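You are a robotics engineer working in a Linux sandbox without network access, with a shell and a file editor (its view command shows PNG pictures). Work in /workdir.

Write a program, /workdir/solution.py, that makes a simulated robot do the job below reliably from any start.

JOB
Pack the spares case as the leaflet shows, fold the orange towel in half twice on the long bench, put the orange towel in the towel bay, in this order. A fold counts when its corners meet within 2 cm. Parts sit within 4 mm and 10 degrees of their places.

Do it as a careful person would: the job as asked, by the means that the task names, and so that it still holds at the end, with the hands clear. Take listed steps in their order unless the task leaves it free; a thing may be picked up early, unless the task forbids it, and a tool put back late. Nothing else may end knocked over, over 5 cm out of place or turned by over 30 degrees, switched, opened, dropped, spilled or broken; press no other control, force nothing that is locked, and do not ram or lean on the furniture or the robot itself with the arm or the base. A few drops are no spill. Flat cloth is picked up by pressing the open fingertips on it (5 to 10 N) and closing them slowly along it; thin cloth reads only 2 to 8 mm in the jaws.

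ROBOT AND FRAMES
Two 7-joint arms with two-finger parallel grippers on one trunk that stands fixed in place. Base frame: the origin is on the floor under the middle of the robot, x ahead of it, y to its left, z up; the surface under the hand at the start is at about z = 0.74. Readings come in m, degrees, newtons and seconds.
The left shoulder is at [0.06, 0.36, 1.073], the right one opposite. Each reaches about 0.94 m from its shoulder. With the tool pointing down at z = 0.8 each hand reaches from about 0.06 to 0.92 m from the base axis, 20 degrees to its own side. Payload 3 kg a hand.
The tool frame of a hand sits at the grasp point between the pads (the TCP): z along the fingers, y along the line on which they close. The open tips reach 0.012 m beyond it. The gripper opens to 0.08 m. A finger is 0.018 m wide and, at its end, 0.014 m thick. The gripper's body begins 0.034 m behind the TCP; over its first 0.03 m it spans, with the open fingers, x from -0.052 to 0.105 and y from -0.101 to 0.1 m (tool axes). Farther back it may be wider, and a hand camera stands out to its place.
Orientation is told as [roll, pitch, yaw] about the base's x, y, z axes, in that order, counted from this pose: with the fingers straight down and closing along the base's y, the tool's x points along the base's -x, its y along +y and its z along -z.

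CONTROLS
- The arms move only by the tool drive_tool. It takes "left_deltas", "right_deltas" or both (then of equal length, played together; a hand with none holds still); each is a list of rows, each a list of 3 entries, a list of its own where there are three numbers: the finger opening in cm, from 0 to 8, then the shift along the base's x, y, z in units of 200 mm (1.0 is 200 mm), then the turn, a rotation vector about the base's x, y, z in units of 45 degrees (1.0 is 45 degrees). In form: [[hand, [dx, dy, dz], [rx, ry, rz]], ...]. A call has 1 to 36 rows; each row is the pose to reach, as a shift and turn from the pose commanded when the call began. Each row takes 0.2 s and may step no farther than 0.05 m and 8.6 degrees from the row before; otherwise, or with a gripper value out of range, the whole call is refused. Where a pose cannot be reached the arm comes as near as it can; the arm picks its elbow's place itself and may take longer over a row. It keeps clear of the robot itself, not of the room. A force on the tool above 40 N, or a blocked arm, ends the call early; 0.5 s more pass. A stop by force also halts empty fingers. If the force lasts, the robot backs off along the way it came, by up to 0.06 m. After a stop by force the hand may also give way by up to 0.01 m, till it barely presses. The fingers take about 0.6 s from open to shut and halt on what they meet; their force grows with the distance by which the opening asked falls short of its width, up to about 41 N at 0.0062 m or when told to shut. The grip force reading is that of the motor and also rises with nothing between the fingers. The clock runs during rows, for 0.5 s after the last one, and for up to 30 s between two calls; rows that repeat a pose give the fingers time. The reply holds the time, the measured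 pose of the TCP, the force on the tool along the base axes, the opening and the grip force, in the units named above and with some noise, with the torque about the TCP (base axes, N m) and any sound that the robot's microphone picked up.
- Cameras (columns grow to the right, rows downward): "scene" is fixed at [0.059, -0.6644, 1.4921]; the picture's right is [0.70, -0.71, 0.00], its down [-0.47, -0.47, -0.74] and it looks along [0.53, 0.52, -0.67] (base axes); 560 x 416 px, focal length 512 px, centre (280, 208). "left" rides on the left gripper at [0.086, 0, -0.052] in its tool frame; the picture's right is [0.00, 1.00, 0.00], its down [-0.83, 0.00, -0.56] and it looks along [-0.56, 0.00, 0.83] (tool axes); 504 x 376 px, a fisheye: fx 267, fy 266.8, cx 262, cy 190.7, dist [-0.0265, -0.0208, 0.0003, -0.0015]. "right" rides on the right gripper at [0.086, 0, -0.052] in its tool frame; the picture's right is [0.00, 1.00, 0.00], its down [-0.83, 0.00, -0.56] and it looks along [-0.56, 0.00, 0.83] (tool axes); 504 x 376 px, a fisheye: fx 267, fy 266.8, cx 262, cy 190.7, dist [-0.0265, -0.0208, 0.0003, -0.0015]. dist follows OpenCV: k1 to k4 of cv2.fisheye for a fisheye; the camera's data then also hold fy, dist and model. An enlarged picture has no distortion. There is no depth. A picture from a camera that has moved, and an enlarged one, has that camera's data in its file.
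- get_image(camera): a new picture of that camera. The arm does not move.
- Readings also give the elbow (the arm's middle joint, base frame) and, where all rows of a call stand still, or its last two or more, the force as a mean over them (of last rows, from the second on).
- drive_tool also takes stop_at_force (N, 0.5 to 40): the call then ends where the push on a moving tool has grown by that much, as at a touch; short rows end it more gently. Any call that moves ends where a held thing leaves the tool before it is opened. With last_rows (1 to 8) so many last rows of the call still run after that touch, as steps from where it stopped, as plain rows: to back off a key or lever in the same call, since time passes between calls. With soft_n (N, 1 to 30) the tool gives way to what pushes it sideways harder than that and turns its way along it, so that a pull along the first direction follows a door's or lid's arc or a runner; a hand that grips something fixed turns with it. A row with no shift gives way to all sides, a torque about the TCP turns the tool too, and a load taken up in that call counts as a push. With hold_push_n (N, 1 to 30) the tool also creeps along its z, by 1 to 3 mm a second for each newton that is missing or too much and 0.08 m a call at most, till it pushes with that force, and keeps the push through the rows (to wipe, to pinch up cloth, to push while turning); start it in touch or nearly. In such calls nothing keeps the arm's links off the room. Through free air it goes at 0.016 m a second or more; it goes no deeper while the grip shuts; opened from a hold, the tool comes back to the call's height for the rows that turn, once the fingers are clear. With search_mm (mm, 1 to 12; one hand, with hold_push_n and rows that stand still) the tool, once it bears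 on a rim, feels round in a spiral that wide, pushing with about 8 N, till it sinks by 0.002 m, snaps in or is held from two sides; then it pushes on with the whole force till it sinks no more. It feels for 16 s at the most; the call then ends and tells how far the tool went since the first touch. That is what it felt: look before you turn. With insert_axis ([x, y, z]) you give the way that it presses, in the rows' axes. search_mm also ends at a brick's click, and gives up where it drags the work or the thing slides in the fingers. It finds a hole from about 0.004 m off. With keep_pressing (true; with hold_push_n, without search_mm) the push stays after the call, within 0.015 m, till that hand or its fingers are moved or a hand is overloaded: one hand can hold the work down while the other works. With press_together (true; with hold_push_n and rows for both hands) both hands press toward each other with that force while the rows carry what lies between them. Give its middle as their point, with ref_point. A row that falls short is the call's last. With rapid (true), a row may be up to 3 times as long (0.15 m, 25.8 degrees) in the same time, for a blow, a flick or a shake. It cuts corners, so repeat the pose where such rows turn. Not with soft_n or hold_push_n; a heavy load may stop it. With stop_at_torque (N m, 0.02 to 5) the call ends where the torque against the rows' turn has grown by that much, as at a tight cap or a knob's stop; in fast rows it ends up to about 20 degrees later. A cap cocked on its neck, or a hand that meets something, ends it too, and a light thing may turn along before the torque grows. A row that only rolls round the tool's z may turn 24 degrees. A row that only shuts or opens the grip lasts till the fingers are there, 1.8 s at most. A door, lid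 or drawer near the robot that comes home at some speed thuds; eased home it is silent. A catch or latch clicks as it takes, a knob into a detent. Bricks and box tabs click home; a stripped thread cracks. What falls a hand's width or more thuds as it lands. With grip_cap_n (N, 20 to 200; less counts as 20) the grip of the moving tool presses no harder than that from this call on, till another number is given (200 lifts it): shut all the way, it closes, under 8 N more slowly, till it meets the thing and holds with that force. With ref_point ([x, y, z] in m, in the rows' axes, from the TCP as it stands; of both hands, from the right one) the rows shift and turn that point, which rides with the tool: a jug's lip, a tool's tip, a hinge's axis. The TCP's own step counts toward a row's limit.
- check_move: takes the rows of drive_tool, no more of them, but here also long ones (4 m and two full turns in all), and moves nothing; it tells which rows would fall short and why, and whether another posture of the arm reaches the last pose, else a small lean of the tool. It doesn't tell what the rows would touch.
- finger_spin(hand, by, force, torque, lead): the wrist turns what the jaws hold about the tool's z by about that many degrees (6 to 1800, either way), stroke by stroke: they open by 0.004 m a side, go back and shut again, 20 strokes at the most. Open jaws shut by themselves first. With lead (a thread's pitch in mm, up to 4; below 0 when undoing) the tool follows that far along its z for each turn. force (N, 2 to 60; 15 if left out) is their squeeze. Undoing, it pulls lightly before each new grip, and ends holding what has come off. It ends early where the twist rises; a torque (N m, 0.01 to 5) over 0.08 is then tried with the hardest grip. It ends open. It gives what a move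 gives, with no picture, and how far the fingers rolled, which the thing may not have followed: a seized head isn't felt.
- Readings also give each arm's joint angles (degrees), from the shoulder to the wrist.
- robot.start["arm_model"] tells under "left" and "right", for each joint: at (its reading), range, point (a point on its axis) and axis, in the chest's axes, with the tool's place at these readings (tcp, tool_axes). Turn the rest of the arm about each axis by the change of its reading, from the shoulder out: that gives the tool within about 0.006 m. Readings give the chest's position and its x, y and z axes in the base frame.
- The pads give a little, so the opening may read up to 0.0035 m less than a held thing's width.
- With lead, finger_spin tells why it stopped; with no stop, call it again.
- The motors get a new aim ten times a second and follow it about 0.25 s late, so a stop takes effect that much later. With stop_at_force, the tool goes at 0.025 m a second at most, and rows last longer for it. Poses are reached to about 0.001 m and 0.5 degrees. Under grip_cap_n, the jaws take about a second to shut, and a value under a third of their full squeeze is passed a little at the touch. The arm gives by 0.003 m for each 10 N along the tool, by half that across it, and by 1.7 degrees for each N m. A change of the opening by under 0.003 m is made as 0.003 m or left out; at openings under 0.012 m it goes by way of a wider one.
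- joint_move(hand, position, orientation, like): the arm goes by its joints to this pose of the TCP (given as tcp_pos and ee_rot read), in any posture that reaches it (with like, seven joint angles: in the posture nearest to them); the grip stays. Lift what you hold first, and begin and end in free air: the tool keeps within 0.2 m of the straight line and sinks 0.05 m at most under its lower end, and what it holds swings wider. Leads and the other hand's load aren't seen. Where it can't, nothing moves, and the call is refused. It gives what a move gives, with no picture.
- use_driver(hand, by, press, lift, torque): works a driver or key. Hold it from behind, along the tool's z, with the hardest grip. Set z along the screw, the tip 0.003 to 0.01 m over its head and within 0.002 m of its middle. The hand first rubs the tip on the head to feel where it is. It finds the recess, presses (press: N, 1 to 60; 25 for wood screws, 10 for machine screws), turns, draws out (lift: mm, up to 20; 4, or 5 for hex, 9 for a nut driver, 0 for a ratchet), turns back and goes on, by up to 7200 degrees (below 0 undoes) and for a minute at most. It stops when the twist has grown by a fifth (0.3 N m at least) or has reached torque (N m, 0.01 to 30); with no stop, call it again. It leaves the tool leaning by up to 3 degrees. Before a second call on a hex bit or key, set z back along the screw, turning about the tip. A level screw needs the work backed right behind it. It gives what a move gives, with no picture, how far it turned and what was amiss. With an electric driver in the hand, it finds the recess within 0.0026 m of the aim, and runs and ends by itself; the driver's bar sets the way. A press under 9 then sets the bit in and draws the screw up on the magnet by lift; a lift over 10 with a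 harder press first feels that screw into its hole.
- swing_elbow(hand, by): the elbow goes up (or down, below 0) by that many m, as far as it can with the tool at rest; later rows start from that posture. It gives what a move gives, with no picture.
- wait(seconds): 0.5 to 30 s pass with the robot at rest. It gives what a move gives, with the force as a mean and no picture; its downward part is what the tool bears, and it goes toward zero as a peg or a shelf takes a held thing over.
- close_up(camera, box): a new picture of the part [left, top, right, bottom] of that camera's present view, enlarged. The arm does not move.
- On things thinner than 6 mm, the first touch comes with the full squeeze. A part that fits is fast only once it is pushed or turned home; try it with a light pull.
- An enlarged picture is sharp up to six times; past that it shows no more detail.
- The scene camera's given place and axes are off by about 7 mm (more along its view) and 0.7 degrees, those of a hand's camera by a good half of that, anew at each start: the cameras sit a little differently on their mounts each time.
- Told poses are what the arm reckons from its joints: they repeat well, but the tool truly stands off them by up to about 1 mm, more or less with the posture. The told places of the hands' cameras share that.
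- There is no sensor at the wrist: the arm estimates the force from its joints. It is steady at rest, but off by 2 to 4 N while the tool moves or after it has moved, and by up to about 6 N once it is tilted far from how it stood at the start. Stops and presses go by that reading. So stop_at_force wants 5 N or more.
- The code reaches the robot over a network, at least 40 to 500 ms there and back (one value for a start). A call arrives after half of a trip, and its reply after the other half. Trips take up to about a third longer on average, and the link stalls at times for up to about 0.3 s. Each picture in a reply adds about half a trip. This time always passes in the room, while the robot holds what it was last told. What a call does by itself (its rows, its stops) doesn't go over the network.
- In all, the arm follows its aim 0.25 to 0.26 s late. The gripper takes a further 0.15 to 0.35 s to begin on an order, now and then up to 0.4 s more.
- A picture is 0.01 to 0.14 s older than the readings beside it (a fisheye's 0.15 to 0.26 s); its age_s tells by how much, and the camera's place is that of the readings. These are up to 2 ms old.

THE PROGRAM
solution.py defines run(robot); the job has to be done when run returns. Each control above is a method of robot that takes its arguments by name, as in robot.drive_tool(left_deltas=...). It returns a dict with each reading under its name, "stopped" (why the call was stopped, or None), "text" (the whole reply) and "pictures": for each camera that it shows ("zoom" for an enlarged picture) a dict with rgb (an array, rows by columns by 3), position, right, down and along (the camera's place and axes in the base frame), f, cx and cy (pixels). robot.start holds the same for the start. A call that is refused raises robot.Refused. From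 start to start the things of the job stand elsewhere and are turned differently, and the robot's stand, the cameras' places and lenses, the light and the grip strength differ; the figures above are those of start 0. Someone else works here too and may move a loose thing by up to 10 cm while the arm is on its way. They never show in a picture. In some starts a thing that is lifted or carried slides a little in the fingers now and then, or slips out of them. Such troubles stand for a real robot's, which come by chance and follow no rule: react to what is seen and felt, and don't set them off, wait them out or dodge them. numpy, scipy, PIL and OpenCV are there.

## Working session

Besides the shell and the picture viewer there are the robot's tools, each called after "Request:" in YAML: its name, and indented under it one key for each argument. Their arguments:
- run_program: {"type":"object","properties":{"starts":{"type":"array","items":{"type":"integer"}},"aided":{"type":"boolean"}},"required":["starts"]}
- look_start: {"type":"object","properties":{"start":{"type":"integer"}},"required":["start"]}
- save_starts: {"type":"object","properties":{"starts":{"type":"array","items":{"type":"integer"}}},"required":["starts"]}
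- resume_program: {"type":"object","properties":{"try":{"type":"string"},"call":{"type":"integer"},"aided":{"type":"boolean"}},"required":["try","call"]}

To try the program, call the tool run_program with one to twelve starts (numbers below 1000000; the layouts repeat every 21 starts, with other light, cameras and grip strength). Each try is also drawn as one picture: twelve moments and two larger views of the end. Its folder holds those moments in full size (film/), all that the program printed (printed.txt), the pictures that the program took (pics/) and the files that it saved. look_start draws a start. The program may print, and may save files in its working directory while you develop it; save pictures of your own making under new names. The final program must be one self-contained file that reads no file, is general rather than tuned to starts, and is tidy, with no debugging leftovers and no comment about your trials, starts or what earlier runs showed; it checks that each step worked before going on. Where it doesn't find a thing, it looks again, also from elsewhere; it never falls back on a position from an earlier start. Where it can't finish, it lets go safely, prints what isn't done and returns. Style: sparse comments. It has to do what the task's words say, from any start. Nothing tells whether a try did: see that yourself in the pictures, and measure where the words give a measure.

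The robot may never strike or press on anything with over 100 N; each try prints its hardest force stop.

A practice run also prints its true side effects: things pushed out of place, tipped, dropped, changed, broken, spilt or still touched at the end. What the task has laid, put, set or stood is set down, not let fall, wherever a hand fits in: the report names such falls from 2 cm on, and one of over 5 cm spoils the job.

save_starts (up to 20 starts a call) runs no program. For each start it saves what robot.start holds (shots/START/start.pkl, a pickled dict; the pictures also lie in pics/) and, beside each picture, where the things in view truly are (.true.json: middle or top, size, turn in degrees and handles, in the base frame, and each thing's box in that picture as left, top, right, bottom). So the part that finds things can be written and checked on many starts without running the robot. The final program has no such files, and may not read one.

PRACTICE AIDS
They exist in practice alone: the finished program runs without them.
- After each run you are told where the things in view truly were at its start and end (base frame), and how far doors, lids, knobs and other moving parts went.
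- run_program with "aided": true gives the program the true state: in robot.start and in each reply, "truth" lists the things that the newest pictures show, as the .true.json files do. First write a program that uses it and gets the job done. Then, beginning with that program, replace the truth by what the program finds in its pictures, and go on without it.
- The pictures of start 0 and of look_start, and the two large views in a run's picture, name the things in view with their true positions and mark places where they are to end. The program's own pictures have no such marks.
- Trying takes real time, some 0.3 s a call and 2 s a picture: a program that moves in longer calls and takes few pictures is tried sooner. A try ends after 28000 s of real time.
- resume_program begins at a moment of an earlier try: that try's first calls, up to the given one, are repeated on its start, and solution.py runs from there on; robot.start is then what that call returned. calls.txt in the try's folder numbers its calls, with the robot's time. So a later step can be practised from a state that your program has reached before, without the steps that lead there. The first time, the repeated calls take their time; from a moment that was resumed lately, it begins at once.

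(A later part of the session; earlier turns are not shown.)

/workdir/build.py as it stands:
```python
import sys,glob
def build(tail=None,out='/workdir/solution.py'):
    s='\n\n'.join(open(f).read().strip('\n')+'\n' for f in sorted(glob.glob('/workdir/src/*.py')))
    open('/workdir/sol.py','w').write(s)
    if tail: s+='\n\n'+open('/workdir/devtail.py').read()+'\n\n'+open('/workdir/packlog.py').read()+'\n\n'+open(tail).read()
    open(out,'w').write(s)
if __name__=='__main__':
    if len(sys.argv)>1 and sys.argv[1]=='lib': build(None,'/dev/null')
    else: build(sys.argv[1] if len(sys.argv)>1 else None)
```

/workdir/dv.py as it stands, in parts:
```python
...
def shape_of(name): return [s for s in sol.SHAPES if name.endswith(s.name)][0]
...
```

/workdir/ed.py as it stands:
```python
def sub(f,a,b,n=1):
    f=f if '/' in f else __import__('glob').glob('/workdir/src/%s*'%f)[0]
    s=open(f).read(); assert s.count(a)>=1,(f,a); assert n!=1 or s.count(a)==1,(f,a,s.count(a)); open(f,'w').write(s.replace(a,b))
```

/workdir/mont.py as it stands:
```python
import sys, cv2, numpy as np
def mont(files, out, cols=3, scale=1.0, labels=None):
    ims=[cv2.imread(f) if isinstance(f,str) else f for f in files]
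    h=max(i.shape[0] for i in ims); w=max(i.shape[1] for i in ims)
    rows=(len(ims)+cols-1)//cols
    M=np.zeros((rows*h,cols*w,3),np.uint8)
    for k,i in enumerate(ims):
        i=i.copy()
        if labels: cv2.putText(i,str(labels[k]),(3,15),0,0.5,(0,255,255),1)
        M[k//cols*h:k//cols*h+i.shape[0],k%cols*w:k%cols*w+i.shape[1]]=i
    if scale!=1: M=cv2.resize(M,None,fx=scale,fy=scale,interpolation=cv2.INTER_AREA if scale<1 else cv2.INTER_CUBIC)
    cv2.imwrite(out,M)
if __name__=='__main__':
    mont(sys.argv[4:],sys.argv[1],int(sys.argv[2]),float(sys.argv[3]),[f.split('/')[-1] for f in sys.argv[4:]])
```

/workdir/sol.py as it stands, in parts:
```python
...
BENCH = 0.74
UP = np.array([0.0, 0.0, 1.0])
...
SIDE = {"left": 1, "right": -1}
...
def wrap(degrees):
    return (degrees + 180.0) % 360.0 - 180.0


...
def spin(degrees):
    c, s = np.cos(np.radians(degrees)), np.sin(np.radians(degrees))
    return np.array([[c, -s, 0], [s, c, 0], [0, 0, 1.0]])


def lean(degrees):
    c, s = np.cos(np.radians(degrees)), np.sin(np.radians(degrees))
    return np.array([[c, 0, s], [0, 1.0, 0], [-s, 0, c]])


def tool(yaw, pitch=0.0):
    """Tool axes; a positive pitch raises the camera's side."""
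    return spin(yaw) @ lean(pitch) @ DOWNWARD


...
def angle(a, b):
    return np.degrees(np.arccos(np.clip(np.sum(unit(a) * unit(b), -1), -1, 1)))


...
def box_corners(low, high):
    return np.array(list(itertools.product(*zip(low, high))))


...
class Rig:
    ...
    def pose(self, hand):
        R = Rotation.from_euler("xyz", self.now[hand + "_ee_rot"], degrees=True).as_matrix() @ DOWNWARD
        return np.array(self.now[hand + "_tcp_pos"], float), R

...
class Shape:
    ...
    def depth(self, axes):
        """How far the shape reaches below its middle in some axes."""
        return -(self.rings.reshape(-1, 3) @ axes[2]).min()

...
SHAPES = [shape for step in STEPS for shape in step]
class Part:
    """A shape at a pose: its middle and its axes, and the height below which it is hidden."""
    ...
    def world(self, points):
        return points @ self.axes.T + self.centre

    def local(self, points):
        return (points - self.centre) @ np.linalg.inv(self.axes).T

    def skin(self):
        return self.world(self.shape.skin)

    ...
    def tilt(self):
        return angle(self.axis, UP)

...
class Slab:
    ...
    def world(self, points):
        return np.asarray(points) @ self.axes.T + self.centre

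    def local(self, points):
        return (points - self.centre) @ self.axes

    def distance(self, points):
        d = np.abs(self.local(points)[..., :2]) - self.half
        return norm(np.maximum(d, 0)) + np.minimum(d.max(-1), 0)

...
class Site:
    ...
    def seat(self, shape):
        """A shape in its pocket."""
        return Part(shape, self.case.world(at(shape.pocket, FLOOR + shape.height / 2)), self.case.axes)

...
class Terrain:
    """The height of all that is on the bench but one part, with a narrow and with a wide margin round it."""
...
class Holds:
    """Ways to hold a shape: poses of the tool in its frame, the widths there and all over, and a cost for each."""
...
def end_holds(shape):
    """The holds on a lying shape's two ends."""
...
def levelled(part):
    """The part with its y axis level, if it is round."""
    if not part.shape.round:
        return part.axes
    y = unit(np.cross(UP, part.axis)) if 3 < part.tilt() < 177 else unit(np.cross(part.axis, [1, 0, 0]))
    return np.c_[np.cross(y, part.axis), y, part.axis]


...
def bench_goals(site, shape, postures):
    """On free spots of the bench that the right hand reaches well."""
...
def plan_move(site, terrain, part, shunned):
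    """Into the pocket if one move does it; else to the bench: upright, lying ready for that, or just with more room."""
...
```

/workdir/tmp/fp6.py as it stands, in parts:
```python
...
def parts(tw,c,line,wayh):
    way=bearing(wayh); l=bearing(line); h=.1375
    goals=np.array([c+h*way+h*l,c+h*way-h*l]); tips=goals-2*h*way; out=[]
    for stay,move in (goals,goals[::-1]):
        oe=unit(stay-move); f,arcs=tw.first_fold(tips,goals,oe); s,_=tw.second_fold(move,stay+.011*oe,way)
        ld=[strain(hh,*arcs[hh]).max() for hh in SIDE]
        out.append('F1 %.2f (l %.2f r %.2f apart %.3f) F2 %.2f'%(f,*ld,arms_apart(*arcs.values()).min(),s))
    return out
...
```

```bash
cd /workdir; grep -n "stopper\|TROUBLE\|SEARCH" runs/103_start16/log.txt | cut -c1-190 | tail -32; cat > tmp/p4.py <<'EOF'
import sys; sys.path.insert(0,'/workdir')
from dv import *
from sol import *
import time
F=pickle.load(open('tmp/found.pkl','rb')); S=pickle.load(open('tmp/sites.pkl','rb'))
site=S[16][1]; site.parts={sh:site.seat(sh) for sh in SHAPES}
f=open('runs/103_start16/parts.pkl','rb'); L=[]
while True:
    try: L.append(pickle.load(f))
    except EOFError: break
sh=shape_of('valve stopper')
for k in [l for l in L if l[1]=='valve stopper' and l[2][0]>0.7]:
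    part=site.parts[sh]=Part(sh,k[2],k[3])
    t=time.time(); m=plan_move(site,Terrain(site,part.shape),part,[])
    print(k[0],part.centre,part.axis,part.tilt(),site.leaflet.local(part.centre),site.leaflet.centre,site.leaflet.yaw,m and m.cost,time.time()-t)
print(sh.height,sh.radius,sh.soft)
EOF
python3 tmp/p4.py; sed -n 95,150p src/20_shapes.py
```

```text
9:[26]   find valve stopper valve stopper c[0.2657 0.0292 0.7548] tilt 89.2 sc 0.78 con 0.64 m 0.46 odds -0.05 sup 0.75 | err [-1.3  0.2 -0.2] ttilt 90
22:[50] TROUBLE in pick : the part is not gripped
23:[52] SEARCH seal pot
74:[134] TROUBLE in place : a move was cut short (stopped in row 8 (right hand): the held thing left the tool; the commanded pose is now the measured one)
75:[136] SEARCH defog bottle
97:[179] TROUBLE in place : a move was cut short (out of reach)
98:[184] SEARCH valve insert
103:[194]   confirm valve stopper c[0.2661 0.0287 0.7552] tilt 89.2 sc 0.86 con 0.65 m 0.66 odds -0.05 sup 0.83 | err [-0.9 -0.3  0.2] ttilt 90
122:[225] PLAN t=525 valve stopper left cost 0.24 hold [-6.  0. 24.] pitch -35 w 29.2 bench [0.259 0.023 0.762] [ 0.625 -0.016  0.764]
124:[227] TROUBLE in pick : a move was cut short (out of reach)
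125:[228] SEARCH valve stopper
126:[234]   find valve stopper valve stopper c[0.2664 0.0289 0.7552] tilt 89.7 sc 0.88 con 0.66 m 0.68 odds -0.05 sup 0.83 | err [-0.6 -0.1  0.2] ttilt 90
127:[234] PLAN t=544 valve stopper left cost 0.40 hold [-3.  0. 32.] pitch -40 w 29.2 bench [0.253 0.019 0.759] [ 0.622 -0.018  0.772]
128:[236]   confirm valve stopper c[0.2659 0.0283 0.7552] tilt 88.9 sc 0.77 con 0.60 m 0.57 odds -0.05 sup 0.86 | err [-1.1 -0.7  0.2] ttilt 90
130:[242]   held valve stopper c[ 0.6198 -0.0207  0.7615] tilt 0.3 sup 0.00 | err [ 0.8 -0.7  1.5] ttilt 1 shift(tool) [0.  0.3 0.5] swing 0.1 con 0.57
132:[246]   placed valve stopper c[ 0.6199 -0.0202  0.7551] tilt 0.4 sup 0.00 | err [ 0.9 -0.2  0.1] ttilt 0
133:[246] PLAN t=576 valve stopper right cost 0.01 hold [ 0.  0. 30.] pitch 0 w 29.2 case [ 0.62 -0.02  0.77] [ 0.656 -0.532  0.775]
134:[249]   confirm valve stopper c[ 0.6185 -0.0205  0.7553] tilt 0.1 sc 0.88 con 0.61 m 0.70 odds 0.00 sup 0.88 | err [-0.5 -0.5  0.3] ttilt 0
136:[253] TROUBLE in place : a move was cut short (stopped in row 10 (right hand): the held thing left the tool; the commanded pose is now the measured one)
137:[255] SEARCH valve stopper
138:[261]   find valve stopper valve stopper c[ 0.7649 -0.2719  0.7533] tilt 77.2 sc 0.45 con 0.46 m 0.18 odds -0.05 sup 0.34 | err [ 4.9 -0.9 -0.7] ttilt 76
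139:[261] PLAN none valve stopper c[ 0.7649 -0.2719  0.7533] tilt 77.2 sc 0.45 con 0.46 m 0.18 odds -0.05 sup 0.34 | err [ 4.9 -0.9 -0.7] ttilt 76
140:[261] SEARCH valve stopper
141:[267]   find valve stopper valve stopper c[ 0.7602 -0.2722  0.7543] tilt 80.2 sc 0.76 con 0.62 m 0.49 odds -0.05 sup 0.71 | err [ 0.2 -1.2  0.3] ttilt 76
142:[267] PLAN none valve stopper c[ 0.7602 -0.2722  0.7543] tilt 80.2 sc 0.76 con 0.62 m 0.49 odds -0.05 sup 0.71 | err [ 0.2 -1.2  0.3] ttilt 76
143:[267] TROUBLE in pack : there is no room to take the valve stopper
171:[300] INSPECTED ['valve stopper'] t=705
173:[300] PLAN none valve stopper c[ 0.7602 -0.2722  0.7543] tilt 80.2 sc 0.76 con 0.62 m 0.49 odds -0.05 sup 0.71 | err [ 0.2 -1.2  0.3] ttilt 76
174:[300] TROUBLE in pack : there is no room to take the valve stopper
186:[307] INSPECTED ['valve stopper'] t=723
find [ 0.76491012 -0.27186648  0.753315  ] [-0.85765161 -0.46394237  0.22179087] 77.1857586942885 [ 0.01825382 -0.10350925  0.753315  ] [ 0.87 -0.27  0.  ] -98.98374961891892 None 1.3879239559173584
find [ 0.76024754 -0.27223039  0.75432882] [ 0.7234923  -0.6691694   0.16962079] 80.23422799408168 [ 0.01934135 -0.10805781  0.75432882] [ 0.87 -0.27  0.  ] -98.98374961891892 None 1.2790648937225342
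0.03 0.0146 False
        spacing = np.sqrt(self.radius * (self.height + self.radius)) / 6.5
        points, normals, kinds = [], [], []
        for i, material in enumerate(self.materials):
            dz, dr, ds = (w[i + 1] - w[i] for w in (self.z, self.r, self.stretch))
            rows = max(round(np.hypot(dz, dr) / spacing), 1)
            for row, share in enumerate((np.arange(rows) + 0.5) / rows):
                r, stretch = self.r[i] + share * dr, self.stretch[i] + share * ds
                count = max(round((2 * np.pi * r + 4 * stretch) / spacing), 3)
                t = (np.arange(count) + row / 2) * 2 * np.pi / count
                points.append(np.c_[(r + stretch) * np.cos(t), r * np.sin(t), np.full(count, self.z[i] + share * dz)])
                normals.append(np.c_[dz * r * np.cos(t), dz * (r + stretch) * np.sin(t),
                                     np.full(count, -dr * (r + stretch / 2))] * 2 * np.pi / count / rows)
                kinds += [self.key if material == "lug" else material] * count
                if material == "lug" and dz:
                    normals[-1] *= np.abs(np.cos(t))[:, None] > 0.7
        return np.concatenate(points), np.concatenate(normals), np.array([MATERIALS.index(kind) for kind in kinds])


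def turned(*rows):
    return [(z, r, 0, material) for z, r, material in rows]


# The leaflet's steps 2 to 4, with each part's pocket in the case's frame (x, y, half width; mm).
STEPS = [[
    Shape("line spool", (60, -41, 22.2), "blue", turned(
        (0, 0, "hole"), (0, 8.9, "blue"), (0, 20.5, "blue"), (3.6, 20.5, "blue"), (3.6, 17.9, "white"), (22.3, 17.9, "blue"),
        (22.3, 20.5, "blue"), (26, 20.5, "blue"), (26, 8.9, "hole"), (26, 0, None))),
    Shape("seal pot", (0, -41, 17), "orange", turned(
        (0, 0, "white"), (0, 15.3, "white"), (30.9, 15.3, "orange"), (40, 15.4, "orange"), (40, 0, None))),
    Shape("grease pot", (-62, -41, 21), "green", turned(
        (0, 0, "white"), (0, 19.3, "white"), (23, 19.3, "green"), (32, 19.4, "green"), (32, 0, None))),
], [
    Shape("mouthpiece", (-58, -97, 9.5), "pink", [
        (0, 0, 6.8, "hole"), (0, 5, 6.8, "pink"), (0, 8.2, 6.8, "pink"), (20, 8.2, 6.8, "pink"),
        (28.3, 11.5, 13.3, "pink"), (29.5, 11.5, 13.3, "lug"), (29.5, 3, 18, "lug"), (39, 3, 18, "lug"), (39, 0, 18, None)]),
    Shape("marker beacon", (62, -97, 12.5), "red", turned(
        (0, 0, "black"), (0, 10.9, "black"), (36.7, 10.9, "steel"), (43.8, 11.5, "steel"), (45, 9.9, "red"), (54, 10, "red"),
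        (58.8, 8.4, "red"), (61.4, 5, "red"), (62.2, 0, None))),
    Shape("defog bottle", (6, -97, 15.3), "teal", turned(
        (0, 0, "teal"), (0, 12, "teal"), (1.7, 13.8, "teal"), (45.3, 13.8, "teal"), (54.7, 8.2, "white"),
        (69, 8.3, "white"), (69, 0, None))),
], [
    Shape("valve insert", (25, -145, 12.6), "brass", turned(
        (0, 0, "hole"), (0, 4.5, "brass"), (0, 9.6, "brass"), (1.2, 11.1, "brass"), (24, 11.1, "brass"), (24, 8.5, "black"),
        (24, 6.5, "brass"), (24, 4.4, "hole"), (24, 0, None))),
    Shape("valve stopper", (-25, -145, 12.6), "black", turned(
        (0, 0, "black"), (0, 9.6, "black"), (1.5, 10.9, "black"), (15.8, 10.9, "black"), (15.8, 14.6, "black"),
        (29.2, 14.6, "black"), (30, 13.6, "black"), (30, 0, None))),
    Shape("inflator nipple", (68, -145, 9.2), "steel", turned(
        (0, 0, "steel"), (0, 5, "steel"), (9, 5, "steel"), (9, 7.7, "steel"), (27.5, 7.7, "steel"), (29, 4.4, "steel"),
        (43, 4.2, "steel"), (43, 1.8, "hole"), (43, 0, None))),
    Shape("torch battery", (-68, -145, 10.5), "purple", turned(
        (0, 0, "hole"), (0, 6, "purple"), (0, 9, "purple"), (64.5, 9, "purple"), (64.5, 5.5, "hole"),
        (64.5, 0, None))),
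]]
SHAPES = [shape for step in STEPS for shape in step]
```

View /workdir/runs/103_start16/film/09_866s.png

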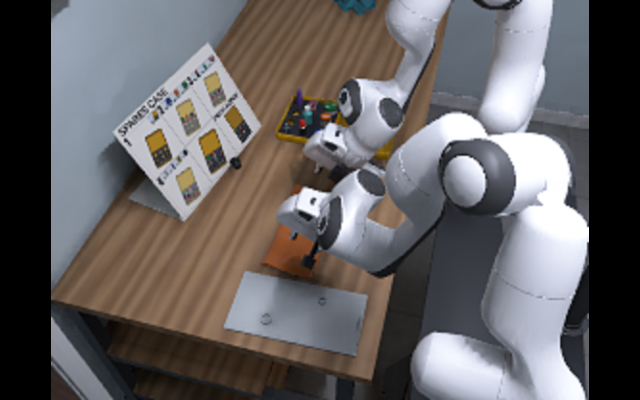

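```bash
cd /workdir; cat > tmp/p5.py <<'EOF'
import sys; sys.path.insert(0,'/workdir')
from dv import *
from sol import *
import json,glob
S=pickle.load(open('tmp/sites.pkl','rb'))
for k in sorted(S):
    site=S[k][1]; T=None
    for f in glob.glob('shots/%d/pics/*.true.json'%k):
        d=json.load(open(f))
        for t in (d if isinstance(d,list) else d.get('things',d)):
            if 'leaflet' in t['name']: T=t
    if T and site.leaflet: print(k,np.round(site.leaflet.local(np.array(T['centre']))[:2]*1000),round(wrap(2*(T['yaw']-site.leaflet.yaw))/2,1),T['centre'][:2],T['size'])
    else: print(k,T and T['centre'],site.leaflet)
EOF
python3 tmp/p5.py; cat src/00_core.py
```

```text
0 [-9.  6.] 1.1 [0.906, -0.201] [0.42, 0.193, 0.265]
1 None <sol.Slab object at 0x7fe2965006b0>
3 [0. 7.] 1.0 [0.947, -0.01] [0.42, 0.193, 0.265]
4 [10.  5.] -0.3 [0.933, -0.081] [0.42, 0.193, 0.265]
5 [-6.  7.] -0.9 [0.927, -0.224] [0.42, 0.193, 0.265]
6 None <sol.Slab object at 0x7fe28da77850>
7 None <sol.Slab object at 0x7fe28d533d20>
8 None <sol.Slab object at 0x7fe28d530f30>
9 None <sol.Slab object at 0x7fe28d5312b0>
10 None <sol.Slab object at 0x7fe28d531630>
11 None <sol.Slab object at 0x7fe28d5319b0>
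12 None <sol.Slab object at 0x7fe28d531d30>
13 [-7.  5.] -1.0 [0.896, -0.014] [0.42, 0.193, 0.265]
14 [-5.  0.] -1.0 [0.851, -0.315] [0.42, 0.193, 0.265]
15 [-1.  6.] 0.6 [0.904, 0.315] [0.42, 0.193, 0.265]
16 [-5.  7.] -1.0 [0.878, -0.266] [0.42, 0.193, 0.265]
17 None <sol.Slab object at 0x7fe28d594520>
18 [3. 2.] -2.2 [0.892, -0.103] [0.42, 0.193, 0.265]
19 None <sol.Slab object at 0x7fe28d594c20>
20 [ 5. -4.] -1.3 [0.855, -0.294] [0.42, 0.193, 0.265]
"""Pack the spares case, fold the orange towel twice and lay it in the towel bay."""
import copy
import itertools
from typing import NamedTuple

import cv2
import numpy as np
from scipy import ndimage
from scipy.optimize import least_squares, linear_sum_assignment, minimize
from scipy.spatial.transform import Rotation

BENCH = 0.74
UP = np.array([0.0, 0.0, 1.0])
DOWNWARD = np.diag([-1.0, 1.0, -1.0])
SIDE = {"left": 1, "right": -1}
OTHER = {"left": "right", "right": "left"}
SHOULDER = {hand: np.array([0.06, 0.36 * side, 1.073]) for hand, side in SIDE.items()}
LENS, SIGHT = np.array([0.086, 0.0, -0.052]), np.array([-0.56, 0.0, 0.83])
TIP = 0.012
SAFE, TALLEST = 0.9, 0.825
ORIGIN = np.zeros(3), np.eye(3)
PLAY = 0.0045


class Trouble(Exception):
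    """A step did not come off."""


# A picture that shows nothing of use can also end in an error of the arithmetic.
FAULTS = Trouble, ValueError, IndexError, ArithmeticError, cv2.error


# ---------------------------------------------------------------- geometry

def unit(v):
    v = np.asarray(v, float)
    return v / (np.linalg.norm(v, axis=-1, keepdims=True) + 1e-12)


def norm(v):
    return np.linalg.norm(v, axis=-1)


def wrap(degrees):
    return (degrees + 180.0) % 360.0 - 180.0


def turn(vector):
    return Rotation.from_rotvec(np.reshape(vector, (-1, 3))).as_matrix().reshape(*np.shape(vector), 3)


def spin(degrees):
    c, s = np.cos(np.radians(degrees)), np.sin(np.radians(degrees))
    return np.array([[c, -s, 0], [s, c, 0], [0, 0, 1.0]])


def lean(degrees):
    c, s = np.cos(np.radians(degrees)), np.sin(np.radians(degrees))
    return np.array([[c, 0, s], [0, 1.0, 0], [-s, 0, c]])


def tool(yaw, pitch=0.0):
    """Tool axes; a positive pitch raises the camera's side."""
    return spin(yaw) @ lean(pitch) @ DOWNWARD


def heading(v):
    return np.degrees(np.arctan2(v[1], v[0]))


def bearing(degrees):
    return spin(degrees)[:, 0]


def at(xy, z):
    return np.array([xy[0], xy[1], z], float)


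def angle(a, b):
    return np.degrees(np.arccos(np.clip(np.sum(unit(a) * unit(b), -1), -1, 1)))


def swing(a, b):
    """The rotation vector of the shortest turn from direction a to b."""
    axis = np.cross(a, b)
    if norm(axis) < 1e-9:
        axis = np.cross(a, [0.6, 0.8, 0.0])
    return unit(axis) * np.radians(angle(a, b))


def turn_between(Ra, Rb):
    return Rotation.from_matrix(Rb @ Ra.T).as_rotvec()


def yaw_and_tilt(R):
    tilt = swing(-UP, R[:, 2])
    return heading(-(turn(-tilt) @ R)[:, 0]), tilt


# ---------------------------------------------------------------- pictures

class View:
    """A picture with the place of its camera."""

    def __init__(self, data, mount=np.zeros(6)):
        self.data = data
        self.rgb = np.ascontiguousarray(data["rgb"])
        self.shape = self.rgb.shape[:2]
        self.focal = np.array([data["f"], data.get("fy", data["f"])], float)
        self.centre = np.array([data["cx"], data["cy"]], float) - 0.5
        self.dist = data["dist"] if data.get("model") == "fisheye" else None
        u, _, vt = np.linalg.svd(np.array([data["right"], data["down"], data["along"]], float).T)
        self.told = np.array(data["position"], float), u @ vt
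        self.hidden = np.zeros(self.shape, bool)
        self.maps = {}
        self.remount(mount)

    def remount(self, mount):
        position, axes = self.told
        self.eye = position + axes @ mount[:3]
        self.axes = axes @ turn(mount[3:])

    def project(self, points):
        c = (np.asarray(points) - self.eye) @ self.axes
        if self.dist is None:
            return self.centre + self.focal * c[..., :2] / np.maximum(c[..., 2:], 1e-3)
        r = np.hypot(c[..., 0], c[..., 1]) + 1e-12
        t = np.minimum(np.arctan2(r, c[..., 2]), 1.4)
        bent = t * (1 + sum(k * t ** (2 * i + 2) for i, k in enumerate(self.dist)))
        return self.centre + self.focal * c[..., :2] * (bent / r)[..., None]

    def on_plane(self, z):
        """For an enlarged picture: the points at a height that its pixels show."""
        u, v = np.meshgrid(np.arange(self.shape[1]), np.arange(self.shape[0]))
        rays = np.dstack([(np.dstack([u, v]) - self.centre) / self.focal, np.ones(self.shape)]) @ self.axes.T
        return self.eye + rays * (z - self.eye[2]) / np.minimum(rays[..., 2:], -0.05)

    def inside(self, pixels, border=0):
        return ((pixels >= border) & (pixels <= np.array(self.shape[::-1]) - 1 - border)).all(-1)

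    def sample(self, image, pixels):
        if not pixels.size:
            return np.zeros(pixels.shape[:-1] + image.shape[2:], image.dtype)
        got = cv2.remap(image, np.float32(pixels).reshape(-1, pixels.shape[-2], 2), None, cv2.INTER_LINEAR)
        return got.reshape(pixels.shape[:-1] + image.shape[2:])

    def colour(self):
        if "colour" not in self.maps:
            self.maps["colour"] = cv2.GaussianBlur(np.float32(self.rgb), (0, 0), 0.8) / 255
        return self.maps["colour"]

    def tone(self):
        """Log ratios of red and of blue to green, and log brightness."""
        if "tone" not in self.maps:
            r, g, b = cv2.split(np.log(self.colour() + 0.02))
            self.maps["tone"] = cv2.merge([r - g, b - g, (r + g + b) / 3])
        return self.maps["tone"]

    def cover(self, *hulls):
        """The pixels within the convex hulls of sets of points."""
        mask = np.zeros(self.shape, np.uint8)
        for points in hulls:
            if ((points - self.eye) @ self.axes[:, 2]).min() > 0.005:
                cv2.fillConvexPoly(mask, cv2.convexHull(np.int32(self.project(points).clip(-9e3, 9e3))), 1)
        return mask > 0

    def sees(self, pixels, border=2):
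        return self.inside(pixels, border) & (self.sample(self.hidden.view(np.uint8), pixels) == 0)


# ---------------------------------------------------------------- the arms

def box_corners(low, high):
    return np.array(list(itertools.product(*zip(low, high))))


def hand_boxes(opening):
    """The gripper as boxes (low corner, high corner) in the tool frame; the four of the fingers come first."""
    g = opening / 2
    return np.array([
        [[-0.009, g, -0.012], [0.009, g + 0.0155, TIP]],
        [[-0.009, -g - 0.0155, -0.012], [0.009, -g, TIP]],
        [[-0.011, g + 0.004, -0.036], [0.011, g + 0.027, -0.010]],
        [[-0.011, -g - 0.027, -0.036], [0.011, -g - 0.004, -0.010]],
        [[-0.021, -0.103, -0.070], [0.021, 0.103, -0.034]],
        [[-0.032, -0.105, -0.130], [0.032, 0.105, -0.065]],
        [[-0.052, -0.018, -0.086], [-0.020, 0.018, -0.044]],
        [[0.076, -0.016, -0.087], [0.101, 0.016, -0.054]],
        [[0.076, -0.016, -0.087], [0.113, 0.016, -0.068]],
        [[0.020, -0.008, -0.102], [0.085, 0.008, -0.070]],
        [[-0.050, -0.050, -0.290], [0.050, 0.050, -0.110]],
        [[-0.066, -0.090, -0.160], [0.066, 0.090, -0.115]],
    ])


def hand_gaps(p, R, opening, points):
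    """For stacks of poses: how far each box of the hand is from the nearest of some points."""
    points = points[norm(points - p.mean(0)) < 0.32 + norm(p - p.mean(0)).max()]
    boxes = hand_boxes(opening)
    if not len(points):
        return np.ones((len(p), len(boxes)))
    local = np.float32((points - p[:, None]) @ R)
    gaps = []
    for low, high in np.float32(boxes):
        x, y, z = (np.maximum(low[k] - local[..., k], local[..., k] - high[k]) for k in range(3))
        outside = np.sqrt(np.maximum(x, 0) ** 2 + np.maximum(y, 0) ** 2 + np.maximum(z, 0) ** 2)
        gaps.append((outside + np.minimum(np.maximum(np.maximum(x, y), z), 0)).min(1))
    return np.array(gaps).T


def hide_hand(view):
    p, R = view.tool
    g = view.opening / 2
    pad = box_corners([-0.0095, g - 0.0007, -0.007], [0.0095, g + 0.0157, TIP])
    link = np.r_[box_corners([-0.01, g + 0.007, -0.007], [0.01, g + 0.017, -0.005]),
                 box_corners([-0.012, g + 0.017, -0.026], [0.012, g + 0.028, -0.021])]
    root = box_corners([-0.012, g + 0.011, -0.04], [0.012, g + 0.028, -0.021])
    body = [box_corners([-0.025, y, -0.06], [0.024, y + 0.03, -0.033]) for y in np.arange(-0.105, 0.1, 0.03)]
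    pieces = [piece * [1, side, 1] for piece in (pad, link, root) for side in (1, -1)] + body
    view.hidden = view.cover(*[piece @ R.T + p for piece in pieces])


def posture(hand, p, R):
    """Wrist, elbow and joints 5 to 7 of an arm with its elbow up, for stacks of tool poses."""
    shoulder = SHOULDER[hand]
    upper, fore = 0.3266, 0.3928
    z = R[..., 2]
    flange = p - 0.207 * z
    out = unit((flange - shoulder) * [1, 1, 0])
    offset = unit(np.cross(z, np.cross(out, UP)))
    for _ in range(8):
        wrist = flange - 0.088 * offset
        span = norm(wrist - shoulder)
        line = unit(wrist - shoulder)
        across = unit(np.cross(UP, line))
        over = np.cross(line, across)
        s = np.clip(span, 0.1, upper + fore - 1e-3)
        a = np.arccos((upper ** 2 + s ** 2 - fore ** 2) / (2 * upper * s))[..., None]
        b = np.arccos((fore ** 2 + s ** 2 - upper ** 2) / (2 * fore * s))[..., None] + 0.2116
        forearm = np.cos(b) * line - np.sin(b) * over
        offset = unit(offset + unit(forearm - np.sum(forearm * z, -1, keepdims=True) * z))
    elbow = shoulder + upper * (np.cos(a) * line + np.sin(a) * over)
    hinge = np.cross(offset, z)
    q7 = np.degrees(np.arctan2(np.sum(offset * R[..., 1], -1), -np.sum(offset * R[..., 0], -1)))
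    return wrist, elbow, span, angle(hinge, across), angle(forearm, z), wrap(SIDE[hand] * -q7 + 45) - 45


def strain(hand, p, R, nearest=0.3):
    """How awkward tool poses are for an arm: 0 is easy, 1 and more is out of reach."""
    wrist, _, span, q5, q6, q7 = posture(hand, p, R)
    return np.max([(span - 0.62) / 0.09, 1 + (nearest - span) / 0.1, (q5 - 45) / 70, (29 - q6) / 32, (q6 - 115) / 40,
                   (np.abs(q7 + 45) - 115) / 42, 6 - norm(wrist - SHOULDER[OTHER[hand]]) / 0.05, 0 * span], axis=0)


def arms_apart(left, right):
    """The room between the forearms and wrists of the two arms, for stacks of their tool poses."""
    t = np.linspace(0, 1, 7)[:, None]
    links = []
    for hand, (p, R) in zip(SIDE, (left, right)):
        wrist, elbow, tip, z = (v[..., None, :] for v in (*posture(hand, p, R)[:2], p, R[..., 2]))
        links.append(np.concatenate([elbow + t * (wrist - elbow), tip - (0.14 + 0.12 * t) * z], -2))
    return norm(links[0][..., None, :] - links[1][..., None, :, :]).min((-1, -2)) - 0.11


def leaning(hand, p, R, degrees):
    """Tool axes with the fingers leaning away from the shoulder, which stretches the reach."""
    axis = np.cross(unit((p - SHOULDER[hand]) * [1, 1, 0]), UP)
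    return turn(np.radians(degrees) * axis) @ R


def eased(hand, p, R, limit=0.7):
    """The tool's axes, leaning no more than the reach calls for."""
    leans = np.array(sorted(range(-24, 40, 3), key=abs))
    options = leaning(hand, p, R, leans[:, None])
    load = strain(hand, np.tile(p, (len(options), 1)), options)
    return options[np.argmin(np.maximum(load, limit) + 0.003 * np.abs(leans))]


def viewpoint(hand, eye, target, yaw):
    """The easiest tool pose, turned little from a yaw, with the camera at an eye and facing a target; and its cost."""
    yaws = np.arange(0, 360, 15)
    R = np.array([turn(swing(tool(y) @ SIGHT, target - eye)) @ tool(y) for y in yaws])
    p = eye - R @ LENS
    cost = np.maximum(strain(hand, p, R), 0.5) + 0.001 * np.abs(wrap(yaws - yaw)) + 0.004 * angle(R[..., 2], -UP)
    return (p[cost.argmin()], R[cost.argmin()]), cost.min()


def route(hand, start, end, t):
    """Poses at the fractions t of the way between two, turning so that the wrist stays within its range."""
    (yaw0, tilt0), (yaw1, tilt1) = yaw_and_tilt(start[1]), yaw_and_tilt(end[1])
    middle0, middle1 = (heading(p - SHOULDER[hand]) - 45 * SIDE[hand] for p in (start[0], end[0]))
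    wound0, wound1 = SIDE[hand] * (posture(hand, *map(np.array, zip(start, end)))[-1] + 45)
    sweep = (wound1 + wrap(yaw1 - middle1 - wound1)) - (wound0 + wrap(yaw0 - middle0 - wound0)) + wrap(middle1 - middle0)
    if abs(sweep) > 335 and norm((end[0] - start[0])[:2]) < 0.1:
        sweep = wrap(sweep)
    t = np.asarray(t)[:, None]
    R = turn(tilt0 + t * (tilt1 - tilt0)) @ turn(np.radians(yaw0 + t * sweep) * UP) @ DOWNWARD
    return start[0] + t * (end[0] - start[0]), R


def rows_needed(hand, start, end):
    _, R = route(hand, start, end, np.linspace(0, 1, 13))
    turning = np.degrees(norm(Rotation.from_matrix(R[1:] @ R[:-1].transpose(0, 2, 1)).as_rotvec())).max() * 12
    return max(norm(end[0] - start[0]) / 0.048, turning / 8.2)


class Rig:
    """The robot's controls in terms of poses in the base frame."""

    def __init__(self, robot):
        self.robot = robot
        self.now = robot.start
        self.asked = {hand: 0.08 for hand in SIDE}
        self.mount = {hand: np.zeros(6) for hand in SIDE}
        self.lens = {}
        for hand in SIDE:
            data = robot.start["pictures"][hand]
            p, R = self.pose(hand)
            local = {key: R.T @ data[key] for key in ("right", "down", "along")}
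            self.lens[hand] = View({**data, **local, "position": R.T @ (data["position"] - p)})

    def pose(self, hand):
        R = Rotation.from_euler("xyz", self.now[hand + "_ee_rot"], degrees=True).as_matrix() @ DOWNWARD
        return np.array(self.now[hand + "_tcp_pos"], float), R

    def opening(self, hand):
        return self.now[hand + "_opening"]

    def wait(self, seconds):
        self.now = self.robot.wait(seconds=seconds)

    def drive(self, rows, **options):
        """Play rows of (position, axes, opening) for one or both hands; returns why they were stopped, if they were."""
        count = len(next(iter(rows.values())))
        for first in range(0, count, 36):
            deltas = {}
            for hand, poses in rows.items():
                p0, R0 = poses[first - 1][:2] if first else self.pose(hand)
                deltas[hand + "_deltas"] = [
                    [float(np.clip(g * 100, 0, 8)), ((p - p0) / 0.2).tolist(),
                     (np.degrees(turn_between(R0, R)) / 45).tolist()] for p, R, g in poses[first:first + 36]]
                self.asked[hand] = poses[first:first + 36][-1][2]
            try:
                self.now = self.robot.drive_tool(**deltas, **options)
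            except self.robot.Refused as refusal:
                raise Trouble(f"a move was refused ({refusal})") from None
            if self.now["stopped"] or "out of reach" in self.now["text"]:
                return self.now["stopped"] or "out of reach"
        return None

    def move_both(self, stops, grip=None, pace=1.0, rest=0, **options):
        """Move hands through as many stops each, in step."""
        rows = {hand: [] for hand in stops}
        paths = [[self.pose(hand), *stops[hand]] for hand in stops]
        for legs in zip(*[list(zip(path, path[1:])) for path in paths]):
            count = int(max(rows_needed(hand, *leg) for hand, leg in zip(stops, legs)) / pace) + 1
            for hand, leg in zip(stops, legs):
                g = self.asked[hand] if grip is None else grip
                rows[hand] += [(p, R, g) for p, R in zip(*route(hand, *leg, np.arange(1, count + 1) / count))]
        return self.drive({hand: poses + poses[-1:] * rest for hand, poses in rows.items()}, **options)

    def move(self, hand, *stops, **options):
        return self.move_both({hand: stops}, **options)

    def go(self, stops, **options):
        """Like move_both, for free air: a move that is cut short is an error."""
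        stopped = self.move_both(stops, **options)
        if stopped:
            raise Trouble(f"a move was cut short ({stopped})")

    def over(self, hand, height=SAFE):
        p, R = self.pose(hand)
        return at(p, max(p[2], height)), R

    def park(self, *hands):
        """Take empty hands up and out to their sides, with the elbows up."""
        homes = {hand: (np.array([0.4, 0.63 * SIDE[hand], 1.05]), tool(0)) for hand in hands}
        away = [hand for hand in hands if self.miss(hand, *homes[hand]) > 0.02]
        if away and self.move_both({hand: [self.over(hand), homes[hand]] for hand in away}):
            for hand in away:
                self.move(hand, self.over(hand))
                self.move(hand, homes[hand])
        for hand in away:
            bent = np.abs(self.now[hand + "_joint angles"])[[2, 4]].max() > 65
            if (bent or self.miss(hand, *homes[hand]) > 0.02) and not self.unwind(hand, *homes[hand]):
                raise Trouble(f"the {hand} arm cannot be parked")

    def unwind(self, hand, p, R):
        """Go by the joints to a pose, with the elbow up and a little outward; whether the arm could."""
        wrist, *_, q7 = posture(hand, p, R)
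        like = [-SIDE[hand] * heading(wrist - SHOULDER[hand]) - 24, 30, 22, 115, -20, 40, q7 + 14]
        angles = Rotation.from_matrix(R @ DOWNWARD).as_euler("xyz", degrees=True)
        try:
            self.now = self.robot.joint_move(hand=hand, position=p.tolist(), orientation=angles.tolist(),
                                             like=[float(q) for q in like])
        except self.robot.Refused:
            return False
        return True

    def untwist(self, hand):
        """Put an empty arm right if its wrist has got wound the other way round."""
        if abs(self.now[hand + "_joint angles"][6] - posture(hand, *self.pose(hand))[-1]) > 100:
            self.move(hand, self.over(hand))
            p = self.pose(hand)[0] + 0.03 * UP
            self.unwind(hand, p, tool(heading(p - SHOULDER[hand])))

    def gather(self, poses, grip):
        """Bring both hands near some poses, a little to their own sides, with the elbows out of each other's way."""
        spots = {hand: at(p, SAFE + 0.02) + [0, 0.07 * SIDE[hand], 0] for hand, (p, _) in poses.items()}
        wide = {hand: (p, eased(hand, p, poses[hand][1])) for hand, p in spots.items()}
        self.move_both({hand: [self.over(hand), wide[hand]] for hand in SIDE}, grip)
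        for hand in SIDE:
            if not 3 < self.now[hand + "_joint angles"][2] < 70 or self.miss(hand, *wide[hand]) > 0.02:
                self.unwind(hand, *wide[hand])

    def set_grip(self, hands, openings, **options):
        return self.drive({hand: [(*self.pose(hand), g) for g in openings] for hand in hands}, **options)

    def miss(self, hand, p, R):
        """How far the hand is from a pose, in m, with a degree counted as a millimetre."""
        p0, R0 = self.pose(hand)
        return max(norm(p - p0), np.degrees(norm(turn_between(R0, R))) / 1000)

    def face(self, hand, eye, target, yaw=None):
        """Bring an empty hand's camera to an eye, or as near as the arm reaches."""
        self.untwist(hand)
        pose, _ = viewpoint(hand, eye, target, yaw_and_tilt(self.pose(hand)[1])[0] if yaw is None else yaw)
        stopped = self.move(hand, self.over(hand), pose, grip=0.08, rest=2)
        if stopped == "out of reach":
            self.wait(0.5)
        elif stopped:
            raise Trouble(f"a move was cut short ({stopped})")

    def look(self, hand, centre=None, radius=None):
        """A picture from a hand's camera: the whole of it, or enlarged about a point."""
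        p, R = self.pose(hand)
        if centre is None:
            data = self.robot.get_image(camera=hand)["pictures"][hand]
        else:
            lens = self.lens[hand]
            local = R.T @ (centre - p)
            half = int(np.clip(lens.focal[0] * np.arctan(radius / norm(local - lens.eye)), 42, 150))
            u, v = np.clip(lens.project(local), half, np.array(lens.shape[::-1]) - half).astype(int).tolist()
            data = self.robot.close_up(camera=hand, box=[u - half, v - half, u + half, v + half])["pictures"]["zoom"]
        view = View(data, self.mount[hand])
        view.hand, view.tool, view.opening = hand, (p, R), self.opening(hand)
        hide_hand(view)
        return view
```

```bash
cd /workdir; cat > tmp/e2.py <<'EOF'
import sys; sys.path.insert(0,'/workdir')
from ed import sub
sub('50',"""            pieces += [site.leaflet.world(box_corners([-0.225, -0.11 + 0.134 * t, 0], [0.225, 0.11, BENCH + 0.03 + 0.265 * t]))
                       for t in np.linspace(0, 1, 10)]
""","""            foot = -0.095 - np.clip(site.leaflet.distance(part.centre) - 0.03, 0, 0.02)
            pieces += [site.leaflet.world(box_corners([-0.225, foot + 0.134 * t, 0], [0.225, 0.11, BENCH + 0.007 + 0.265 * t]))
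                       for t in np.linspace(0, 1, 40)]
""")
sub('50','''def turns(shape):
''','''def skew_holds(part):
    """The holds from above at any angle to a part as it lies; the jaws turn it as they shut."""
    yaw, pitch, back = np.array(list(itertools.product(range(0, 360, 15), (0, -12, 12, -22, 22), (0, 0.004, 0.008)))).T
    R, axes = np.array([tool(*angles) for angles in zip(yaw, pitch)]), levelled(part)
    across = (part.skin() - part.centre) @ R[..., 1].T
    p = R[..., 1] * (across.max(0) + across.min(0))[:, None] / 2 - R[..., 2] * back[:, None]
    girth = np.ptp(across, axis=0)
    cost = 20 * (girth - girth.min()) + 0.008 * np.abs(pitch) + 30 * back
    return Holds(p @ axes, axes.T @ R, np.full(len(p), 0.009), girth, cost)[girth < 0.072]


def turns(shape):
''')
sub('50',"""            yield 0.5, SIDE, end_holds(shape), bench_goals(site, shape, lying)
""","""            yield 0.5, SIDE, end_holds(shape), bench_goals(site, shape, lying)
        yield 1, SIDE, skew_holds(part), bench_goals(site, shape, [levelled(part)])
""")
EOF
python3 tmp/e2.py; python3 build.py lib; cat > tmp/p4.py <<'EOF'
import sys; sys.path.insert(0,'/workdir')
from dv import *
from sol import *
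import time
S=pickle.load(open('tmp/sites.pkl','rb'))
site=S[16][1]; site.parts={sh:site.seat(sh) for sh in SHAPES}
def show(part):
    t=time.time(); m=plan_move(site,Terrain(site,part.shape),part,[])
    return 'NONE' if not m else '%s c%.1f w%.0f/%.0f lean%.0f'%(m.hand[0],m.cost,m.width*1000,m.girth*1000,angle(m.pose[1][:,2],-UP))
sh=shape_of('valve stopper')
f=open('runs/103_start16/parts.pkl','rb'); L=[]
while True:
    try: L.append(pickle.load(f))
    except EOFError: break
for k in [l for l in L if l[1]=='valve stopper' and l[2][0]>0.7]:
    part=site.parts[sh]=Part(sh,k[2],k[3]); print(show(part))
site.parts[sh]=site.seat(sh)
rng=np.random.default_rng(0)
for sh in SHAPES:
    keep=site.parts[sh]; out=[]
    for a in (0,25,50,90):
        ax=spin(site.leaflet.yaw+a)@lean(90)@spin(0 if sh.round else 90); p=Part(sh,np.zeros(3),ax)
        ext=(p.skin()@site.leaflet.axes[:,1]).max()
        p=site.parts[sh]=Part(sh,site.leaflet.world([rng.uniform(-.15,.15),-.091-ext+.003,BENCH+sh.depth(ax)]),ax); out.append(show(p))
    site.parts[sh]=keep; print(sh.name,out)
EOF
time python3 tmp/p4.py; cat exp_f3.py | head -30; cat devtail.py | head -80
```

```text
r c1.0 w29/29 lean29
r c1.1 w29/29 lean33
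line spool ['r c0.2 w26/26 lean15', 'r c0.8 w26/26 lean30', 'r c0.9 w41/41 lean30', 'r c0.7 w41/41 lean15']
seal pot ['r c0.7 w40/40 lean15', 'r c0.8 w9/50 lean15', 'r c0.4 w31/31 lean33', 'r c0.3 w31/31 lean15']
grease pot ['r c0.3 w32/32 lean15', 'r c0.6 w9/47 lean12', 'r c0.4 w39/39 lean33', 'r c0.2 w39/39 lean15']
mouthpiece ['r c0.5 w9/43 lean12', 'r c0.6 w9/47 lean12', 'r c0.6 w9/51 lean12', 'r c0.6 w50/50 lean30']
marker beacon ['r c0.8 w62/62 lean15', 'r c2.2 w9/59 lean15', 'r c0.6 w22/23 lean21', 'r c0.4 w22/23 lean15']
defog bottle ['r c0.9 w69/69 lean15', 'r c1.6 w28/28 lean30', 'r c0.2 w28/28 lean30', 'r c0.3 w28/28 lean0']
valve insert ['NONE', 'r c2.3 w9/31 lean26', 'NONE', 'r c1.0 w22/22 lean15']
valve stopper ['r c0.8 w30/30 lean15', 'r c0.9 w9/37 lean15', 'r c1.7 w29/29 lean30', 'r c1.0 w29/29 lean15']
inflator nipple ['NONE', 'NONE', 'r c2.6 w9/31 lean12', 'r c1.1 w15/15 lean15']
torch battery ['NONE', 'r c2.4 w9/64 lean22', 'r c0.7 w18/18 lean30', 'r c0.8 w18/18 lean15']
exec(open('/workdir/exp_u.py').read().split('class Strip')[0].replace('PREC=0',''))
_mb=Rig.move_both
def _mb2(s,stops,*a,**k):
    if PHASE[0] and len(stops)==1 and len(list(stops.values())[0])==6:
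        (h,P),=stops.items()
        for q in P: r=_mb(s,{h:[q]},*a,**k)
        return r
    return _mb(s,stops,*a,**k)
Rig.move_both=_mb2
def run(robot):
    import resource
    robot=spy(robot); rig=Rig(robot); calibrate(rig); site=true_site(robot); site.towel=cs(robot); tw=Towel(rig,site)
    _g=Towel.gap; tw.draw_out=lambda *a: None
    f=tw.fold_twice(.03)
    if f: tw.put_away(*f,.03)
    log('END towel',_tc(),'t',robot.time,'real',time.time()-T0,'rss',resource.getrusage(0).ru_maxrss)
import pickle, time, sys
class Spy:
    """dev: logs calls, keeps truth, pickles views"""
    def __init__(s,r):
        s.r=r; s.start=r.start; s.Refused=r.Refused; s.T={}; s.n=0; s.upd(r.start)
        if not all(h in (r.start.get('pictures') or {}) for h in SIDE):
            got=[s.upd(r.get_image(camera=h)) for h in SIDE]; s.n=3; s.start={**r.wait(seconds=.5),'pictures':{**got[0]['pictures'],**got[1]['pictures']}}
    def upd(s,r):
        s.time=r.get('time_s',getattr(s,'time',0))
        for t in r.get('truth') or []: s.T[t['name']]=t
        return r
    def __getattr__(s,name):
        def f(**kw):
            r=s.upd(getattr(s.r,name)(**kw)); s.n+=1
            if name=='drive_tool':
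                o={k:v for k,v in kw.items() if 'deltas' not in k}
                print(s.n,r['time_s'],round(time.time()-T0),[(h[0],len(kw[h+'_deltas']),r[h+'_tcp_pos'],r[h+'_ee_rot'],r[h+'_wrist_force'],r[h+'_opening'],r[h+'_grip_force'],r[h+'_joint angles']) for h in SIDE if h+'_deltas' in kw],o,r['stopped'] or '',[l for l in r['text'].split('\n') if 'sound' in l or 'short' in l or 'heard' in l] or '',file=CALLS,flush=True)
            return r
        return f
CALLS=open('drive.txt','w'); LOG=open('log.txt','w'); VIEWS=open('views.pkl','wb'); SPY=[None]; T0=time.time()
def log(*a):
    with np.printoptions(precision=4 if "PREC" not in globals() else PREC,suppress=True,linewidth=200): print('[%d]'%SPY[0].n,*a,file=LOG,flush=True)
def spy(robot):
    SPY[0]=Spy(robot); return SPY[0]
_look=Rig.look
def _look2(self,hand,centre=None,radius=None,*a,**k):
    v=_look(self,hand,centre,radius,*a,**k); d=dict(v.data); d['rgb']=cv2.imencode('.jpg',v.rgb,[1,97,cv2.IMWRITE_JPEG_SAMPLING_FACTOR,cv2.IMWRITE_JPEG_SAMPLING_FACTOR_444])[1]
    v.n=SPY[0].n
    pickle.dump(dict(n=v.n,data=d,hand=hand,tool=v.tool,opening=v.opening,mount=self.mount[hand].copy(),centre=centre,radius=radius,truth=dict(SPY[0].T),by=sys._getframe(1).f_code.co_name),VIEWS); VIEWS.flush()
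    return v
Rig.look=_look2
real	0m56.299s
user	0m57.228s
sys	0m0.246s
```

```bash
cd /workdir; cat > tmp/e3.py <<'EOF'
import sys; sys.path.insert(0,'/workdir')
from ed import sub
sub('50',"""            foot = -0.095 - np.clip(site.leaflet.distance(part.centre) - 0.03, 0, 0.02)
""","""            # The leaflet gets a margin, unless the part lies at its foot.
            near = site.leaflet.local(part.skin())[:, 1].max()
            foot = np.interp(near, [-0.14, -0.12, -0.097, -0.085], [-0.115, -0.095, -0.095, -0.083])
""")
sub('50','''    yaw, pitch, back = np.array(list(itertools.product(range(0, 360, 15), (0, -12, 12, -22, 22), (0, 0.004, 0.008)))).T
''','''    yaw, pitch, back, aside = np.array(list(itertools.product(
        range(0, 360, 15), (0, 12, -12, -22), (0, 0.004, 0.008), (0, 0.004)))).T
''')
sub('50','''    p = R[..., 1] * (across.max(0) + across.min(0))[:, None] / 2 - R[..., 2] * back[:, None]
''','''    p = np.einsum("nij,jn->ni", R, [aside, (across.max(0) + across.min(0)) / 2, -back])
''')
sub('50',"+ 0.008 * np.abs(pitch) + 30 * back","+ 0.008 * np.abs(pitch) + 30 * (back + aside)")
EOF
python3 tmp/e3.py; python3 build.py lib; time python3 tmp/p4.py; grep -n "^ *2[56][0-9]\b" runs/103_start16/calls.txt | head -14 | cut -c1-150
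```

```text
r c1.0 w29/29 lean21
r c0.5 w29/29 lean33
line spool ['r c0.1 w26/26 lean15', 'r c0.3 w26/26 lean15', 'r c1.2 w41/41 lean21', 'r c0.4 w41/41 lean15']
seal pot ['r c0.3 w40/40 lean15', 'r c0.8 w40/40 lean15', 'r c0.4 w31/31 lean21', 'r c0.3 w31/31 lean15']
grease pot ['r c0.2 w32/32 lean15', 'r c0.6 w32/32 lean15', 'r c0.7 w39/39 lean21', 'r c0.2 w39/39 lean15']
mouthpiece ['r c0.5 w39/39 lean0', 'r c0.6 w9/47 lean12', 'r c0.5 w9/47 lean12', 'r c0.9 w50/50 lean15']
marker beacon ['r c0.7 w62/62 lean15', 'r c1.1 w9/59 lean12', 'r c0.2 w22/23 lean30', 'r c0.4 w22/23 lean15']
defog bottle ['r c0.4 w69/69 lean15', 'r c1.5 w28/28 lean30', 'r c0.3 w28/28 lean15', 'r c0.2 w28/28 lean0']
valve insert ['r c0.5 w24/24 lean15', 'r c0.7 w9/29 lean12', 'r c0.7 w9/31 lean12', 'r c0.4 w22/22 lean15']
valve stopper ['r c0.4 w30/30 lean15', 'r c1.0 w30/30 lean30', 'r c0.7 w29/29 lean33', 'r c0.3 w29/29 lean15']
inflator nipple ['r c1.4 w43/43 lean15', 'r c2.8 w9/41 lean12', 'r c1.8 w15/15 lean21', 'r c0.7 w15/15 lean0']
torch battery ['r c0.9 w64/64 lean15', 'r c1.6 w9/64 lean12', 'r c0.4 w18/18 lean30', 'r c0.7 w18/18 lean15']
250:250 590.6 s drive_tool
251:251 592.2 s drive_tool
252:252 593.8 s drive_tool
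253:253 596.6 s drive_tool
254:254 598.2 s drive_tool
255:255 599.7 s drive_tool
256:256 603.7 s drive_tool
257:257 603.9 s close_up
258:258 607.6 s drive_tool
259:259 607.8 s close_up
260:260 611.3 s drive_tool
261:261 611.5 s close_up
262:262 622.0 s drive_tool
263:263 622.2 s close_up
real	0m47.461s
user	0m47.915s
sys	0m0.308s
```

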